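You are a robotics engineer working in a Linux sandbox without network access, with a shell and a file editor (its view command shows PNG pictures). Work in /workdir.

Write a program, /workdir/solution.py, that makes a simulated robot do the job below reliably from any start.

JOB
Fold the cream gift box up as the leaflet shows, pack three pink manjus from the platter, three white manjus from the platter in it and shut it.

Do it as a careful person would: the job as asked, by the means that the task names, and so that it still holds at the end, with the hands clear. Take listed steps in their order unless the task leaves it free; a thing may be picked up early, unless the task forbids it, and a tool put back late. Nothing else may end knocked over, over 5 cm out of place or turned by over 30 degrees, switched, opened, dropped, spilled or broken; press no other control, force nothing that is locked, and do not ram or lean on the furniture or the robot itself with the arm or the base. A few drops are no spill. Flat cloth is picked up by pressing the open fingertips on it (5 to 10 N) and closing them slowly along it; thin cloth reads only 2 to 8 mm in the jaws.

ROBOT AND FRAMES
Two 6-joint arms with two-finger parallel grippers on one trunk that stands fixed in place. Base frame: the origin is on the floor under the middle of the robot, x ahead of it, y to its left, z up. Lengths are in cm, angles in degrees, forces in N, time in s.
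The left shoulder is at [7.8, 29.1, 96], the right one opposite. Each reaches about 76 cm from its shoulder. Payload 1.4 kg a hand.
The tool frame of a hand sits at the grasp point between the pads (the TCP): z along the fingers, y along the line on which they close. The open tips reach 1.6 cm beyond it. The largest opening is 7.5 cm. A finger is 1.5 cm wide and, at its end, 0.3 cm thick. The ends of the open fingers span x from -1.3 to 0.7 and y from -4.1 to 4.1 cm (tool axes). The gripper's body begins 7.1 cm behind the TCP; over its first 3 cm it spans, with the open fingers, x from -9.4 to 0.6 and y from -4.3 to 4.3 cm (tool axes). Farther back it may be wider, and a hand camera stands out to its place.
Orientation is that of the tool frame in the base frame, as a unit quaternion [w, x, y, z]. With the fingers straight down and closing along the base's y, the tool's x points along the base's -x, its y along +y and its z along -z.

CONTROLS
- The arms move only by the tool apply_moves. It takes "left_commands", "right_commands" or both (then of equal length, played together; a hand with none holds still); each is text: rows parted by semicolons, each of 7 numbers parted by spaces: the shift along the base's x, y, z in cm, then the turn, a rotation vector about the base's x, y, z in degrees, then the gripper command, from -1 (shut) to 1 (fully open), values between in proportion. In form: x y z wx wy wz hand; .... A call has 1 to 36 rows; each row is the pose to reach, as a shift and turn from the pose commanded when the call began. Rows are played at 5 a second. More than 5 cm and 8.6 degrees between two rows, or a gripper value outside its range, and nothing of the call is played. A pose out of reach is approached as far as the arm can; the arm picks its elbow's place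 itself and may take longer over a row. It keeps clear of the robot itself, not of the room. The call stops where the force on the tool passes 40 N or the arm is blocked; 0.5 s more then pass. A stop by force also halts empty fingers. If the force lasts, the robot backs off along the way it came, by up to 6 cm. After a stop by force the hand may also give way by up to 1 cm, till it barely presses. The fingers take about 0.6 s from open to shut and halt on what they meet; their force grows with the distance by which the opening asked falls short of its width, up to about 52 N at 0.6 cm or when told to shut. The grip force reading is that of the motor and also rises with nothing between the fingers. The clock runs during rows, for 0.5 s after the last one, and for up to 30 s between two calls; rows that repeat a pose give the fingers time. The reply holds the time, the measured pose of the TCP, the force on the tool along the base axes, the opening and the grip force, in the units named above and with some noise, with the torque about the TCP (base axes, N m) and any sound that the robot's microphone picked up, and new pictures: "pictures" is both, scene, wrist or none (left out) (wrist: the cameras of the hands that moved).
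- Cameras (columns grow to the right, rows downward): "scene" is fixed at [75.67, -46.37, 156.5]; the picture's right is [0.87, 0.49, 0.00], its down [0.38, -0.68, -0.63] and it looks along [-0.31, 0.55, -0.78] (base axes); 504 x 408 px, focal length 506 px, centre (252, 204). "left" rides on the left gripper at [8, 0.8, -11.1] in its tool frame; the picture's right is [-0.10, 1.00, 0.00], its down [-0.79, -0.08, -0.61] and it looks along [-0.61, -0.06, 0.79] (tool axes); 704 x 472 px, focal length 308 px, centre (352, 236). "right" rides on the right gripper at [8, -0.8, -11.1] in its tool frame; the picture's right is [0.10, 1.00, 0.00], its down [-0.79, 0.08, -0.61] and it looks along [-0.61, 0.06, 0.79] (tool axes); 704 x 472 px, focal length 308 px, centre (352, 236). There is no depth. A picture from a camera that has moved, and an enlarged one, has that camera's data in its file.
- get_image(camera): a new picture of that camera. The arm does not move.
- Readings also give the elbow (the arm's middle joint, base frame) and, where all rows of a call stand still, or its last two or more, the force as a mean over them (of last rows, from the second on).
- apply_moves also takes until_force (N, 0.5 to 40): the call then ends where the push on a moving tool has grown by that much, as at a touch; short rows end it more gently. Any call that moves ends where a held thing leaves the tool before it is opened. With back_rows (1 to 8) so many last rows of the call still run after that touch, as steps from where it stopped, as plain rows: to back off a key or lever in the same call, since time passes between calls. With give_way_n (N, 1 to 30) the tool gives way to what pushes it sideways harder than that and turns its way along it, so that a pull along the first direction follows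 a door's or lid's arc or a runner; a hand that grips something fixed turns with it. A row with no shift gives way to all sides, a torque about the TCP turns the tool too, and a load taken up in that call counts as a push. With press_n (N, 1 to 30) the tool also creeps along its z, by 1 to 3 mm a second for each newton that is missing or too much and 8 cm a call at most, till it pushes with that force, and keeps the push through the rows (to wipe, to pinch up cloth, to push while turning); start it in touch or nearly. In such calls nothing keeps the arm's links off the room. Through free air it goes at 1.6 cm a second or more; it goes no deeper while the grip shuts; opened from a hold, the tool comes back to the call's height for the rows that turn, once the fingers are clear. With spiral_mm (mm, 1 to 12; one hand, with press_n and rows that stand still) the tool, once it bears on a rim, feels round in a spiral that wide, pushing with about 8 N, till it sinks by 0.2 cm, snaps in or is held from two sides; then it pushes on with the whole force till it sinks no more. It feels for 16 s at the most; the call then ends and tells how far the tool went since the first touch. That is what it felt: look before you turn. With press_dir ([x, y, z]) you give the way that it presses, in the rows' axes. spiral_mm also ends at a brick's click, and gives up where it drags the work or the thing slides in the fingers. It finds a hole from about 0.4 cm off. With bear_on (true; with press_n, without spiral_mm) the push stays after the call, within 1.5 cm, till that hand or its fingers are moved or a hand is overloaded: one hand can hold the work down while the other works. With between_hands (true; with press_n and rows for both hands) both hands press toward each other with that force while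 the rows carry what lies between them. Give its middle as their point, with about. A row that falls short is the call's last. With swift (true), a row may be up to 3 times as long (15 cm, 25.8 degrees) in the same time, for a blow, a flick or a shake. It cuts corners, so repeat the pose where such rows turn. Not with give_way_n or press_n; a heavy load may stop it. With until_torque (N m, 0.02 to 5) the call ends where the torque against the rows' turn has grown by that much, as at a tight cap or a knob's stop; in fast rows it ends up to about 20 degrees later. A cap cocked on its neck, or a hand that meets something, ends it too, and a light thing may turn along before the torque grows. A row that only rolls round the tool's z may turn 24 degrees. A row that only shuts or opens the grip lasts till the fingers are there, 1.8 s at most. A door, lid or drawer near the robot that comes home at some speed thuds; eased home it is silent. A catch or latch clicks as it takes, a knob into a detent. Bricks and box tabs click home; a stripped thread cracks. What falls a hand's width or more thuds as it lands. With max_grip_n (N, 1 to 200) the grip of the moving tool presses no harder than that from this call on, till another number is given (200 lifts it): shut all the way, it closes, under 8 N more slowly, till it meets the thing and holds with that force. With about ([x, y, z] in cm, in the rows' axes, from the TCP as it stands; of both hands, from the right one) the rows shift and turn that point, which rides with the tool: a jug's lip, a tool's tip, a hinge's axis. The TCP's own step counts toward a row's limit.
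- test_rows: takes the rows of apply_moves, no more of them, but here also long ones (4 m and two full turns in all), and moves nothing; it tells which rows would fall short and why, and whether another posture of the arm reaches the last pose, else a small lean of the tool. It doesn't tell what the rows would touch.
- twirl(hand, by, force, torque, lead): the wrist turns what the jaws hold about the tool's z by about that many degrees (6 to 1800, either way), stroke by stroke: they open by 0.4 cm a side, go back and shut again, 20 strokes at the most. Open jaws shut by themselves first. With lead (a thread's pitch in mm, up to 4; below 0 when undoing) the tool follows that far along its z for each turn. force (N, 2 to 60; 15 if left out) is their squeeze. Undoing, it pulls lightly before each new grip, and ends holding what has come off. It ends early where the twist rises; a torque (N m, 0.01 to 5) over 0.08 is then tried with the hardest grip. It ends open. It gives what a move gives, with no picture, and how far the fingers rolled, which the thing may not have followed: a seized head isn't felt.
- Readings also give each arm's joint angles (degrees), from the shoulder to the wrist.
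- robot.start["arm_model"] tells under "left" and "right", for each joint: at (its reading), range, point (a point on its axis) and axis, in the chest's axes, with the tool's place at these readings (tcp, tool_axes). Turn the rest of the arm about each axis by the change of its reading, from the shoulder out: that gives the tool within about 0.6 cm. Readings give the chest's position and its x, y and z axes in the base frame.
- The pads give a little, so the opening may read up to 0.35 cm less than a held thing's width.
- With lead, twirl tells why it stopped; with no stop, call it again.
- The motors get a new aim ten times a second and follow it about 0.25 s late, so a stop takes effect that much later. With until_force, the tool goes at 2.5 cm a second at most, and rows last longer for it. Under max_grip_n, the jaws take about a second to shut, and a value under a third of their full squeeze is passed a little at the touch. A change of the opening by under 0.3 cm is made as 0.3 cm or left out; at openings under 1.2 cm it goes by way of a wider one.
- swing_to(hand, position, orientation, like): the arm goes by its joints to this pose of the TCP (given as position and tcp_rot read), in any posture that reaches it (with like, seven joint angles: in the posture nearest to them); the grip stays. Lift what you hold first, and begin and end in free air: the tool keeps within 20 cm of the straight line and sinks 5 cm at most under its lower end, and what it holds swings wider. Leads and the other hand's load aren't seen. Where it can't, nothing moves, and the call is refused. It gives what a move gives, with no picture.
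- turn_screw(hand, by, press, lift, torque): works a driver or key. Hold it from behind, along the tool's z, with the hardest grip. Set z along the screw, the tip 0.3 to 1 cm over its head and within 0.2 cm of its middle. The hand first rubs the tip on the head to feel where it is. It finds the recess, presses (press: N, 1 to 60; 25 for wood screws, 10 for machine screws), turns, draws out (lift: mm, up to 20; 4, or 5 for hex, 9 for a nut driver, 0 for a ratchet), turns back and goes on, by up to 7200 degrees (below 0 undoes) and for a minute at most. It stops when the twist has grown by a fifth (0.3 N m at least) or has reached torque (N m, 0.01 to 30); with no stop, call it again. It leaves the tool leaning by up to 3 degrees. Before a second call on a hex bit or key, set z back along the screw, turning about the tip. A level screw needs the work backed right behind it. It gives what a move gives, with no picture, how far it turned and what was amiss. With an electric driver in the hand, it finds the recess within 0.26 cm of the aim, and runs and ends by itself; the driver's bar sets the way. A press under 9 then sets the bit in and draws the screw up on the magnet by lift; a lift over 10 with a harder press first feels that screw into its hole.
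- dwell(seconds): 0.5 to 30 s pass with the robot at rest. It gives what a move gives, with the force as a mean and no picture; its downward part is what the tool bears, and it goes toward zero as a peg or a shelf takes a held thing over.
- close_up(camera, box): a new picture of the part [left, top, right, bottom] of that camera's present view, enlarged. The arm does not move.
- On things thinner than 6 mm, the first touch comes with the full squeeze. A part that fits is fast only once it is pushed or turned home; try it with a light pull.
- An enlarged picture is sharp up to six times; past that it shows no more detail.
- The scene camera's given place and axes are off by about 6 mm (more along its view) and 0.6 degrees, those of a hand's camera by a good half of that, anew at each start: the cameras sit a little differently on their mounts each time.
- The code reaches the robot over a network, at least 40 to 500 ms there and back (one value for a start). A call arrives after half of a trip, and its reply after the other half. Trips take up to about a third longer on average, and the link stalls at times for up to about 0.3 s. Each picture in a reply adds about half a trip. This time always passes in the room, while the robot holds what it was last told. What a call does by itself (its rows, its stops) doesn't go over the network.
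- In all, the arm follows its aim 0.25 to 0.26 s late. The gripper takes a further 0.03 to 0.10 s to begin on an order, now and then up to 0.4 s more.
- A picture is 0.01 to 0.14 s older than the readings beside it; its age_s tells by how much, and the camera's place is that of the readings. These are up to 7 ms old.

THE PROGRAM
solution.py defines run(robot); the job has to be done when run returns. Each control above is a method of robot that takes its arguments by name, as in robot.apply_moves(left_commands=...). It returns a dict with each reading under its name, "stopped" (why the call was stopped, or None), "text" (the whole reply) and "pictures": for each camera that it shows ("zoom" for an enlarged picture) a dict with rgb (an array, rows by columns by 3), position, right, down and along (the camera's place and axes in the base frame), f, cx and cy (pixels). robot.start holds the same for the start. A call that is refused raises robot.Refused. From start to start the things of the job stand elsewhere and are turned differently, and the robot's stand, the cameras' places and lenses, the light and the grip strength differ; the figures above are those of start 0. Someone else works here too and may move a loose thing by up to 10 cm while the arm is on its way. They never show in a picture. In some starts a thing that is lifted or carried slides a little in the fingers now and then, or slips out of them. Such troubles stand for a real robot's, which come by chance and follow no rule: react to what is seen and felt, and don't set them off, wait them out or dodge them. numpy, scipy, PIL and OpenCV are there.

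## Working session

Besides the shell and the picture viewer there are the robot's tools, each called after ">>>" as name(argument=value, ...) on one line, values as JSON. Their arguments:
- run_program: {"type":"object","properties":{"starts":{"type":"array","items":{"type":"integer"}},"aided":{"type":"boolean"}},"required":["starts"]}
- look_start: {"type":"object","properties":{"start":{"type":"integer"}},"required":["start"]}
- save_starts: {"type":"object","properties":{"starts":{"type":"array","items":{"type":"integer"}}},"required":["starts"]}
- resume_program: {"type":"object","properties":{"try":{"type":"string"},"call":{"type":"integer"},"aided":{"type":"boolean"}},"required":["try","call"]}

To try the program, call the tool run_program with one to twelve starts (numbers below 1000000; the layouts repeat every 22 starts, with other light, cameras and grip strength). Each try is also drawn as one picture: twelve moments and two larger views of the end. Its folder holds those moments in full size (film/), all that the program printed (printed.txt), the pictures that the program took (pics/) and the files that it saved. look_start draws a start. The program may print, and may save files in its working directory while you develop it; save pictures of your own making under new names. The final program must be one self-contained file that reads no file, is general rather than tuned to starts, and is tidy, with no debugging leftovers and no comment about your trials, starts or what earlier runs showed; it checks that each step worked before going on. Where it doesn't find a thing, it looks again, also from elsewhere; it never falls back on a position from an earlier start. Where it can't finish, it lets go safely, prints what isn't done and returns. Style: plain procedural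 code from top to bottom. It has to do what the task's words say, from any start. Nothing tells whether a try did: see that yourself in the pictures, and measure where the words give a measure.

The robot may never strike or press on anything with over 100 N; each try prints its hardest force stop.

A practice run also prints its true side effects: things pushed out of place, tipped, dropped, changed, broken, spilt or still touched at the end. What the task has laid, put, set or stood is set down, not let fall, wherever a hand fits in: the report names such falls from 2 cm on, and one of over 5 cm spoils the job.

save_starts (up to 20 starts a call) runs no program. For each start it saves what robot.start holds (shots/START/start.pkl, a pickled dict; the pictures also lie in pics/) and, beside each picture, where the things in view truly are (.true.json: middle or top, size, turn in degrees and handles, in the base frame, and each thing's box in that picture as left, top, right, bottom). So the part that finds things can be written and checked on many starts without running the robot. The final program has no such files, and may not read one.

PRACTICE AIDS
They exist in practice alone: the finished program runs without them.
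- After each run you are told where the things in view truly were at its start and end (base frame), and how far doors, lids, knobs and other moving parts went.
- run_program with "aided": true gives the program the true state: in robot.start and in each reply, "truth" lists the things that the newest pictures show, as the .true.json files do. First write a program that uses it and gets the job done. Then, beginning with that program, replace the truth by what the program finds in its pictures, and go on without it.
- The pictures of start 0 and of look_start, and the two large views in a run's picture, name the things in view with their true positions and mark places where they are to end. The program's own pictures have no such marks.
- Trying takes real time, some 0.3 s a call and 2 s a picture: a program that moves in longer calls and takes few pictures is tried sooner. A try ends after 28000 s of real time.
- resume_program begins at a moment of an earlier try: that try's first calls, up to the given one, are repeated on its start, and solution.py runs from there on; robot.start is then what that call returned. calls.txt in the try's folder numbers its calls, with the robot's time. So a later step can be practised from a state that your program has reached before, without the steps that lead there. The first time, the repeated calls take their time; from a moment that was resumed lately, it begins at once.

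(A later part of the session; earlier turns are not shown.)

```bash
cd /workdir; ls; wc -l src/*
```

```text
__pycache__
bak
dev
lg.sh
mk.sh
mont.py
pics
runs
shots
solution.py
src
start0
tab.py
view
  314 src/1_core.py
   87 src/2_box.py
  289 src/3_room.py
  614 src/4_see.py
  453 src/5_fold.py
  239 src/6_pack.py
 1996 total
```

```bash
cd /workdir; cat src/5_fold.py
```

```text
# ---------------------------------------------------------------- holding the box and working on it

def persist(what, done, step, creases, place=None, tries=5):
    """Repeat a step, each time a little differently, until a look at the box shows that it has worked."""
    for attempt in range(tries + 1):
        if done():
            return
        if attempt == tries:
            raise Trouble('could not ' + what)
        if place:
            place()
        S['attempt'] = attempt
        try:
            step()
        except Trouble as trouble:
            print('Trying to %s: %s' % (what, trouble))
            withdraw()
        S['attempt'] = 0
        look(*creases)


def angle(name):
    return S['angle'].get(name, 0.0)


def finger(R, toward, point, gap, push, **state):
    """A waypoint that puts the tip of one finger, the one that lies in the direction given, at a point."""
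    return way(point - np.sign(R[:, 1] @ toward) * gap / 2 * R[:, 1], R, gap, push, **state)


def holds(spots, path, force, states=()):
    """Ways for a hand to press the card down at one of the spots while the path is played."""
    strongest = max((w['push'] * [1, 1, 0] for w in path if w['push'] is not None), key=np.linalg.norm)
    states = [w['angle'] for w, v in zip(path, path[1:] + [way()]) if w['angle'] != v['angle']] + list(states)
    moments = [way(push=-force * UP, **state) for state in states] + [way(push=-force * UP - 0.7 * strongest)]

    def helpers(h):
        options = []
        for (x, y, extra), pitch, side in product(spots, (-15, 0, 15, 25, 35, 45), range(-30, 31, 15)):
            p = W(x, y, 0.3)
            for roll in range(-90, 91, 45):
                R = tool(h, p, pitch, side, roll)
                cost = extra + abs(pitch) / 60 + max(0, pitch - 25) / 15 + abs(side) / 40 + abs(roll) / 300
                path = [dict(w, p=p, R=R, gap=0.0) for w in moments] + [way(p - 2.5 * R[:, 2], R, 0.0)]
                options.append((cost, h, path, ('table',)))
        return options
    return helpers


def in_line(a, b):
    """The cost of holding beside the line of the working hand's push."""
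    w = max((w for w in a['path'] if w['push'] is not None), key=lambda w: np.linalg.norm(w['push'][:2]))
    return abs(cross(w['p'] - b['path'][0]['p'], w['push'])[2]) / 40


def take_places(options, spots, what, force, extra=in_line, states=()):
    """Choose a path, hold the box down with the other hand and go to the path's beginning."""
    a, b = choose_pair(options, holds(spots, options[0][2], force, states), what, extra)
    h, w = b['hand'], b['path'][0]
    travel(h, w['p'] - 2.5 * w['R'][:, 2], w['R'], 0.0, confirm_box)
    S['holder'] = h
    move(speed=0.7, **{h: [way(w['p'] + 0.4 * UP), way(w['p'], push=w['push'])]})
    if pose(h)[0][2] > TABLE + 1.5:
        raise Trouble('the holding hand has met something')
    travel(a['hand'], *[a['path'][0][key] for key in ('p', 'R', 'gap')])
    return a, b


def work(a, b, path, speed=1.0, hold=0, **options):
    """Play a path while the other hand presses and takes up most of the sideways force."""
    load = b['path'][0]['push']
    counter = [way(push=None if w['push'] is None else load - 0.7 * w['push'] * [1, 1, 0]) for w in path]
    for again in (True, True, True, False):
        try:
            move(speed=speed, hold=hold, options=options, **{a['hand']: path, b['hand']: counter})
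            break
        except Slip:
            show('slip')  #D
            if not again or len(path) > 1:
                raise
    if np.linalg.norm(miss(a['hand'])) > 3:
        raise Trouble('the %s hand is held up' % a['hand'])


def trimmed(a, b, w):
    """Go to a waypoint, adding to the push what the hand's error shows to be missing."""
    h = a['hand']
    for _ in range(5):
        work(a, b, [dict(w, push=w['push'] + a.setdefault('trim', np.zeros(3)))], 0.6)
        T, O, P, A = chain(h, S['aim'][h])
        J = np.radians(cross(A, T + O @ TIP - P))
        trim = a['trim'] + 0.7 * np.linalg.solve(0.573 * J.T @ (GIVE[:, None] * J), miss(h))
        a['trim'] = trim * min(1, 8 / max(np.linalg.norm(trim), 1e-6))
        if np.linalg.norm(miss(h)) < 0.45:
            break


def back_off(a, b, path):
    """Let the panel spring back along the given waypoints, and lift the hand."""
    path = [dict(w, push=np.zeros(3)) for w in path]
    work(a, b, path + [way(path[-1]['p'] + 3.5 * UP)])


def release(h):
    p, R = aim(h)
    move(speed=1.0, **{h: [way(push=np.zeros(3)), way(p - 2.5 * R[:, 2])]})
    S['holder'] = None


def leave(a, b):
    release(b['hand'])
    park(a['hand'], b['hand'])


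# ---------------------------------------------------------------- moving the box

def side_grips():
    """Ways to take the box by a standing side."""
    options = []
    for h, (name, sx), y, camera, lean in product(HANDS, (('ls', -1), ('rs', 1)), (-4, 0, 3, 5.5), (-1, 1), (0, 0.3, 0.6)):
        if angle(name) > 60:
            R = leaning((0, lean, -1), (0, camera, 0))
            p = on_panel(name, sx * 13.2, y)[0]
            path = [way(p - 4 * R[:, 2], R, 4.0), way(p, R, 4.0), way(p, R, 0.0)]
            options.append((abs(y - 3) / 10 + 2 * lean, h, path, (name,)))
    return options


def base_presses():
    """Ways to drag the box with both open fingertips on its base."""
    options = []
    for h, x, y, pitch, roll in product(HANDS, (-4, 0, 4), (-3, 3), (0, 15, 30, 45), (0, -45, 45)):
        p = W(x, y, 0.3)
        R = tool(h, p, pitch) if pitch else tool(h, p, 0, 0, roll)
        if not (pitch and roll):
            path = [way(p - 3 * R[:, 2], R, 7.0), way(p + 0.4 * UP, R, 7.0), way(p, R, 7.0, -9 * UP)]
            options.append((3 + pitch / 40 + abs(x) / 10, h, path, ('table',)))
    return options


def carry(goal):
    """Slide the box to another place and bearing."""
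    o, B = now = S['box']
    spin = goal[1] @ B.T
    options, found = side_grips() + base_presses(), []
    for cost, h, path, touch in options:
        end = [dict(w, p=goal[0] + spin @ (w['p'] - o), R=spin @ w['R']) for w in path[::-1]]
        S['box'] = goal
        room = rate(h, end, touch)[0]
        S['box'] = now
        if room > 0:
            found.append((cost + max(0, 1.5 - room), h, path, touch))
    a = choose(found, 'move the box')
    h, path = a['hand'], a['path']
    end = [dict(w, p=goal[0] + spin @ (w['p'] - o), R=spin @ w['R']) for w in path[::-1]]
    travel(h, path[0]['p'], path[0]['R'], path[0]['gap'], confirm_box)
    move(speed=1.0, hold=3, options=dict(max_grip_n=200), **{h: path[1:]})
    move(speed=1.0, spin=3, hold=1, **{h: dict(end[0], p=end[0]['p'] + 0.2 * UP * (end[0]['gap'] == 0))}); show('moved', [h])  #S
    place_box(goal)
    move(speed=1.0, **{h: [dict(end[1], push=np.zeros(3)), way(), way(), end[2]]})
    park(h)


def bring(u, v, on_table=9.0):
    """Get the box to its bearing and as near to the given place as the other things and the table's edge allow."""
    def goal():
        corners, (centre, axes, half) = corners_of((np.zeros(3), np.eye(3))), S['things']['platter']
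        (x, y, _), (width, depth, _) = centre @ BEARING, np.abs(BEARING.T @ axes) @ half + 1.5
        back = min(max(v, S['front'] + on_table), S['back'] - corners[:, 1].max())
        beside = x - width - corners[back + corners[:, 1] < max(y + depth + 3, back + 8), 0].max()
        return BEARING @ [min(u, beside), back, TABLE], BEARING

    def there():
        return np.linalg.norm(S['box'][0] - goal()[0]) < 1.5 and abs(rotvec(S['box'][1] @ BEARING.T)[2]) < 4

    persist('move the box', there, lambda: carry(goal()), ())


# ---------------------------------------------------------------- folding

def brush(name, x, y, outward, states, camera, tilt, lift, squeeze, follow=0.0, lean=0.0):
    """Waypoints that raise a flat panel by the grip of one pad on its edge."""
    edge, P0 = on_panel(name, x, y)
    out = P0 @ [*outward, 0]
    along = cross(UP, out)
    R0 = frame(-UP - 0.07 * out + tilt * along, camera * along)
    path = [finger(R0, out, edge + d * out + (z - 0.15) * UP, 6.5, -down * UP - inward * out)
            for d, z, down, inward in ((1.2, 2.5, 0, 0), (1.1, 0.5, 0, 0), (0.9, 0, 2.5, 0), (0, 0, 2.5, squeeze))]
    for i, state in enumerate(states):
        edge, P = on_panel(name, x, y, **state)
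        R = turn(follow * rotvec(P @ P0.T)) @ turn(lean * i / len(states) * along) @ R0
        push = P @ [-squeeze * outward[0], -squeeze * outward[1], lift * min(1, (i + 1) / 3)]
        path.append(finger(R, out, edge - 0.15 * P[:, 2], 6.5, push, **state))
    return path + [way(path[-1]['p'] + 1.5 * out, R, 6.5, np.zeros(3), **state)]


def scoop(name, x, y, outward, states, forces, squeeze, camera, tilt, deep=1.5, gap=3.8):
    """Waypoints that push a raised panel over: with a pad behind its edge, past the upright with the tip on its face."""
    out, path = V(*outward, 0), []
    along = cross(UP, out)
    for state, force in zip(states, forces):
        edge, P = on_panel(name, x, y, **state)
        r, t = P @ [*outward, 0], P[:, 2]
        slope = np.degrees(np.arctan2(r @ UP, r @ out))
        lean = np.interp(slope, [35, 90], [0.2, 0.07])
        depth = np.interp(slope, [30, 70], [deep - 0.55, deep])
        point = edge - 0.15 * t - depth * (unit(UP + lean * out) if slope < 90 else r)
        point[2] = max(point[2], TABLE)
        push = force * t - np.interp(slope, [25, 70], [squeeze, 0]) * r
        R = frame(-UP - lean * out + tilt * along, camera * along)
        path.append(finger(R, out, point, np.interp(slope, [25, 75], [6.5, gap]), push, **state))
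    first = path[0]
    low = -1.5 * UP * (first['p'][2] < TABLE + 0.8)
    before = dict(first, p=first['p'] + 1.2 * out, push=low)
    above = dict(before, p=before['p'] + (deep + 2) * UP, push=np.zeros(3))
    return [above, before, dict(first, push=first['push'] * [1, 1, 0] + low)] + path


# Points on a panel's edge, its outward direction, places to hold the card, and the force that its crease takes.
FOLDS = {'ls': ([(-15.2, y) for y in range(-6, 7, 2)], (-1, 0), list(product((3, 6), (-5, -2.5, 0, 2.5, 5))), 3.8),
         'rs': ([(15.2, y) for y in range(-6, 7, 2)], (1, 0), list(product((-3, -6), (-5, -2.5, 0, 2.5, 5))), 3.8),
         'llw': ([(-13.95, y) for y in (19, 21, 23)], (-1, 0), list(product((2, 4.5, 7), (15.5, 17.5, 19.5))), 4.8),
         'rlw': ([(13.95, y) for y in (19, 21, 23)], (1, 0), list(product((-2, -4.5, -7), (15.5, 17.5, 19.5))), 4.8),
         'lf': ([(x, 31.35) for x in (-6, -3, 0, 3, 6)], (0, 1), list(product((-6, -3, 0, 3, 6), (17.5, 19))), 4.5)}


def fold_up(name, last):
    """Raise a side, a wing or the flap from the table and bend it to the given angle."""
    points, outward, spots, force = FOLDS[name]
    now, side = angle(name), name in ('ls', 'rs')
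    first = max(now, 10)
    angles = np.linspace(first, last, max(4, int(last - first) // 9))
    forces = force * np.interp(angles, [first, first + 13, max(100, first + 14), 162], [0.2, 0.8, 0.9, 1.6])
    if side:
        forces = forces + np.interp(angles, [128, 145], [0, 2.5]) if last > 100 else np.ones(len(angles))
    lift = force * (1, 1.15, 0.9, 1.3, 1)[S['attempt']]
    touch = ('table', name) + (name[0] + 'fe', name[0] + 'be') * side
    options = []
    for h, point, camera, tilt in product(HANDS, points, (-1, 1), (0, -0.1, 0.1, -0.2, 0.2)):
        path = scoop(name, *point, outward, [{name: a} for a in angles], forces, 1.4 * force, camera, tilt)
        if now < 6:
            states = [{name: a} for a in range(5, 36, 5)]
            path = brush(name, *point, outward, states, camera, tilt, lift, 2.1 * max(lift, 4.5)) + path[1:]
        options.append((abs(tilt) * 10 + side * (abs(point[1]) / 12 + (SIDE[h] == outward[0])), h, path, touch))
    a, b = take_places(options, [(x, y, 0) for x, y in spots], 'fold the ' + TITLES[name], 16.0)
    path = a['path']
    if now < 6:
        work(a, b, path[1:4], 0.6)
        work(a, b, path[4:11], 1.5, 12); show('up', [a['hand']])  #S
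        work(a, b, path[11:12])
        path = path[11:]
    work(a, b, path[1:3], 0.5)
    work(a, b, path[3:], hold=1); show('over', [a['hand']])  #S
    if last > 100:
        call('dwell', seconds=8)
    back_off(a, b, path[-2:len(path) * 4 // 9:-1])
    S['angle'][name] = 0.66 * (last - 10) if last > 100 else 85
    leave(a, b)


def fold_ear(name, last):
    """Pinch an ear from above and turn it round its upright crease."""
    sx, sy, wall = (1 if name[0] == 'r' else -1), (1 if name[1] == 'b' else -1), name[0] + 's'
    ends, options = [last] + [105] * (angle(name) < 40), []
    for h, camera, lean, upright, end in product(HANDS, (-1, 1), np.arange(-4, 5) * 0.15, (84, 87), ends):
        G, path = frame([-sx, sy * lean, 0], [0, camera, 0]), []
        for a, s in zip(np.linspace(angle(name), end, 11), [min(angle(wall), upright)] + [upright] * 10):
            point, P = on_panel(name, sx * 12.9, sy * (11.3 + 2 * lean), **{name: a, wall: s})
            path.append(way(point, P @ G, 0.0, np.zeros(3), **{name: a, wall: s}))
        sprung = min(path, key=lambda w: abs(w['angle'][name] - 0.62 * end))
        before, after = [[dict(w, p=w['p'] - back * w['R'][:, 2], gap=3.0) for back in (4, 0)] for w in (path[0], sprung)]
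        options.append((2 * abs(lean) + (upright - 84) / 6 + 3 * (end < last), h, before + path + after[::-1], (name, wall)))
    spots = [(-sx * x, -sy * y, max(0, abs(y) - 5) / 15) for x in (0, 5.5) for y in (-10.5, -4.5, 0, 4.5, 10.5)]
    a, b = take_places(options, spots, 'fold the ' + TITLES[name], 12.0, lambda a, b: 0.0)
    path = a['path']
    work(a, b, path[1:2])
    work(a, b, path[2:3], hold=4, max_grip_n=200); show('pinch', [a['hand']])  #S
    work(a, b, path[3:-2], hold=1); show('over', [a['hand']])  #S
    call('dwell', seconds=7)
    work(a, b, [w for w in path[-3:1:-1] if w['angle'][name] >= path[-1]['angle'][name]]); show('back', [a['hand']])  #S
    work(a, b, path[-2:-1], hold=3)
    work(a, b, path[-1:])
    S['angle'].update(path[-1]['angle'])
    leave(a, b)


def set_crease(name, fold, last, least, most, place):
    """Fold a panel, further each time, until it stays at the least angle."""
    tried = []

    def step():
        short = least + 3 - angle(name) if tried and angle(name) > least - 25 else 0
        tried.append(min(most, (tried or [last])[-1] + short / 0.66))
        fold(name, tried[-1])

    persist('fold the ' + TITLES[name], lambda: angle(name) >= least, step, (name,), place)


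def lift_front():
    """Raise the front strip a little by its side edge."""
    states = [dict(fw=a, wt=0.15 * a, iw=0.15 * a) for a in (1, 2.5, 5, 8, 12, 16, 20, 24, 28, 32)]
    options = []
    for h, sx, camera, follow in product(HANDS, (-1, 1), (-1, 1), (0, 0.3, 0.6)):
        path = brush('iw', sx * 9.72, -15.5, (sx, 0), states, camera, 0, 1.5, 9.0, follow, 10)
        path.append(dict(path[-1], p=path[-1]['p'] + 3 * UP))
        options.append(((SIDE[h] == sx) + 1 - follow, h, path, ('table', 'iw', 'wt', 'fw')))
    a, b = take_places(options, list(product((-4, -2, 0, 2, 4), (-6.5, -5, -3), [0])), 'lift the front', 23.0)
    work(a, b, a['path'][1:4], 0.6)
    work(a, b, a['path'][4:-2], 1.5); show('up', [a['hand']])  #S
    call('dwell', seconds=4)
    work(a, b, a['path'][-2:])
    S['angle']['fw'] = 12
    leave(a, b)


def raise_front():
    """Raise the front wall, and crease the wall top by turning the pinched inner wall against it."""
    angles, total = np.linspace(angle('fw'), 78, 9), angle('wt') + angle('iw')
    states = [strip_at(a, total + np.interp(a, [angles[0], angles[0] + 30], [0, 12])) for a in angles]
    options = []
    for h, x, camera, tilt, low in product(HANDS, (-2.5, 0, 2.5), (-1, 1), (0, -0.15, 0.15), (8, 16, 26)):
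        path = scoop('iw', x, -18.22, (0, -1), states, [1.7] * 9, 2.0, camera, tilt, 2.0, 6.5)
        G = frame([tilt, 1, 0], [camera, 0, 0])
        for fw, bend, force in [(76, 14, 0), (76, 14, 0), (60, 35, 4), (43, 58, 5), (low + 8, 80, 6), (low, 92, 6), (30, 60, 0)]:
            state = strip_at(fw, bend)
            point, P = on_panel('iw', x, -15.2, **state)
            push = on_panel('fw', 0, 0, **state)[1] @ [0, -force, -0.8 * force]
            path.append(way(point, P @ G, 3.0 * (len(path) == 12), push, **state))
        path += [dict(path[-1], gap=4.0), dict(path[-1], p=path[-1]['p'] - 4.5 * path[-1]['R'][:, 2], gap=4.0)]
        options.append((abs(x) / 12 + abs(tilt) * 5 + abs(low - 16) / 30, h, path, ('table', 'iw', 'wt', 'fw')))
    spots = [(x, y, max(0, y) / 5) for x in (-6, -3, 0, 3, 6) for y in (-1, 1.5, 4)]
    a, b = take_places(options, spots, 'raise the front', 18.0)
    h, path = a['hand'], a['path']
    work(a, b, path[1:12]); show('over', [h])  #S
    work(a, b, path[12:13], 0.7)
    work(a, b, path[13:14], 3.0, 4, max_grip_n=200); show('pinch', [h])  #S
    work(a, b, path[14:18], hold=1); show('bent', [h])  #S
    call('dwell', seconds=7)
    for w in path[18:]:
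        work(a, b, [w], hold=2)
    S['angle'].update(strip_at(26, 55))
    leave(a, b)


# Front wall, total bend of the wall top, place of the fingertip on the inner wall and its push, on the way over the ears.
ROLL = [(80, 88, -17.3, 3), (84, 103, -17.3, 4), (87, 118, -17.3, 6), (89, 131, -17.3, 8), (90, 144, -17.3, 10), (90, 155, -17.3, 10)]


def roll_front():
    """Roll the front strip over the ears, pinch it and slide it down till its tabs click into the base."""
    inward, options = V(0, 1, 0), []
    fw, total = angle('fw'), angle('wt') + angle('iw')
    states = [(fw - 12, total, -17.3, 0)]
    states += [(fw + f * max(0, 74 - fw), total + 12 * f, -17.3, 2 * f) for f in np.linspace(0, 1, 4)]
    states += [s for s in ROLL if s[1] > min(total + 15, 150)]
    for h, x, camera, tilt, lean in product(HANDS, (-2.5, 0, 2.5), (-1, 1), (0, -0.15, 0.15), (0.1, 0.2)):
        path = []
        for fw, total, y, force in states:
            R = leaning((tilt, lean * np.interp(total, [100, 150], [1, 0]), -1), (camera, 0, 0))
            state = strip_at(fw, total)
            point, P = on_panel('iw', x, y, **state)
            point = point - 0.15 * P[:, 2] - np.interp(fw + total, [50, 85, 97, 163, 180], [1.1, 0.55, 0.3, 0.22, 0]) * inward
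            wall = on_panel('fw', x, -12.75, **state)[0] - 0.15 * inward
            span = (point - wall) @ R[:, 1] * np.sign(R[:, 1] @ inward) + np.interp(fw + total, [180, 215], [0.8, 0])
            push = force * P[:, 2] * ([1, 1, 1] if force < 2.5 else UP)
            path.append(finger(R, inward, point, np.clip(span, 0, 7.5) * (fw + total > 110), push, **state))
        path = [dict(path[0], p=path[0]['p'] + 3 * UP)] + path + [way(W(x, -7.2, 1.9), R, 0.0, -24 * UP, **strip_at(90, 180))]
        options.append((abs(x) / 12 + abs(tilt) * 5 + (0.2 - lean) * 3, h, path, ('iw', 'wt', 'fw', 'rfe', 'lfe', 'base')))
    spots = [(x, y, max(0, y - 2) / 5) for x in (-6, -3, 0, 3, 6) for y in (2, 4, 5.5)]
    swing = [strip_at(93, total) for total in range(60, 130, 10)]
    a, b = take_places(options, spots, 'roll the front', 16.0, lambda a, b: 0.0, swing)
    h, path = a['hand'], a['path']
    work(a, b, path[1:6]); show('raised', [h])  #S
    for w in path[6:-1]:
        trimmed(a, b, w); show('roll %d' % sum(w['angle'].values()), [h])  #S
    S['clicks'] = 0
    for grip, pull in ((200, -3), (200, 2), (12, 4), (200, 4)):
        if S['reply'][h + '_finger_gap'] > 1.15:
            work(a, b, [dict(path[-1], p=path[-1]['p'] + 0.3 * UP, push=pull * UP)], hold=5, max_grip_n=grip); show('pinch', [h])  #S
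    if S['reply'][h + '_finger_gap'] > 1.15:
        raise Trouble('the inner wall does not close')
    for force in (0, 10, 17, 24, 28):
        if S['clicks'] < 2:
            work(a, b, [dict(path[-1], push=-force * UP)], hold=3, max_grip_n=18); show('down', [h])  #S
    if S['clicks'] < 2:
        raise Trouble('the tabs do not click')
    S['angle'].update(fw=90, wt=80, iw=100, rs=90, ls=90, rfe=90, lfe=90)
    work(a, b, [way(push=np.zeros(3))])
    work(a, b, [way(gap=3.2)], hold=3, max_grip_n=200)
    work(a, b, [way(aim(h)[0] + 7 * UP)])
    leave(a, b)


def tilt_tray(last):
    """Crease the back wall by tipping the tray over it while the lid lies on the table."""
    states = [dict(base=a, bw=a) for a in np.linspace(0, last, 6)]
    options = []
    for h, sx, y, lean, flip in product(HANDS, (-1, 1), (-3, 0, 3), (0, 0.2, 0.4, 0.6, 0.8), (-1, 1)):
        name, toward = 'ls' if sx < 0 else 'rs', unit([-sx, lean, 0])
        G = frame(toward, flip * cross(UP, toward))
        places = [on_panel(name, sx * 12.6, y, **state) for state in states]
        path = [way(p, P @ G, 0.0, -3 * UP * (i > 0), **states[i]) for i, (p, P) in enumerate(places)]
        opened = [dict(path[0], p=path[0]['p'] - back * path[0]['R'][:, 2], gap=4.0) for back in (5, 0)]
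        options.append((abs(y) / 6 + abs(lean - 0.4), h, opened + path, (name,)))
    a = choose(options, 'crease the back wall')
    h, path = a['hand'], a['path']
    travel(h, path[0]['p'], path[0]['R'], 4.0, confirm_box)
    move(speed=1.0, hold=3, options=dict(max_grip_n=200), **{h: path[1:3]})
    move(speed=1.0, spin=3, **{h: path[3:]})
    call('dwell', seconds=6)
    move(speed=1.0, spin=3, hold=1, **{h: path[-2:1:-1]})
    move(speed=1.0, **{h: [path[1], way(), way(), path[0]]})
    S['angle']['bw'] = 0.42 * last
    park(h)


def fold_tray():
    """Steps 2 to 6 of the leaflet: the sides, the ears and the double front wall."""
    def reach_side():
        if not ranked(side_reach(), keep=1):
            bring(16, 36)

    def straighten():
        bring(22, 39, 16)
        for name in tops:
            persist('straighten the ' + TITLES[name], lambda: angle(name) > min(tops[name] - 4, 80),
                    lambda: fold_up(name, 94), (name,), tries=3)

    set_crease('ls', fold_up, 147, 78, 152, reach_side)
    tops = {'ls': angle('ls')}
    set_crease('rs', fold_up, 147, 78, 152, lambda: bring(18, 36))
    tops['rs'] = angle('rs')
    for name in ('lfe', 'rfe', 'lbe', 'rbe'):
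        set_crease(name, fold_ear, 150 if name[1] == 'f' else 154, 84, 166, lambda: bring(22, 39, 16))
    persist('raise the front wall', lambda: angle('fw') > 12 and angle('wt') + angle('iw') > 30,
            lambda: raise_front() if angle('fw') > 6 else lift_front(), ('fw', 'wt'), straighten)
    persist('lock the front wall', lambda: angle('fw') > 82 and angle('wt') + angle('iw') > 165,
            roll_front, ('fw', 'wt', 'iw'), straighten)


def side_reach():
    """Ways to reach the edge of the left side where the blank lies."""
    return [(0, 'left', brush('ls', -15.2, 0, (-1, 0), [{'ls': 30}], camera, 0, 4, 9), ('table', 'ls', 'lfe', 'lbe'))
            for camera in (-1, 1)]


def fold_lid():
    """Steps 7 and 8 of the leaflet: the back wall, the wings and the tuck flap."""
    for name, *angles in (('lf', 113, 58, 120), ('rlw', 151, 88, 164), ('llw', 151, 88, 164)):
        set_crease(name, fold_up, *angles, lambda: bring(9.5, 28, 7))
    persist('raise the back wall', lambda: angle('bw') > 15, lambda: tilt_tray(60), ('bw',), lambda: bring(20, 32))
```

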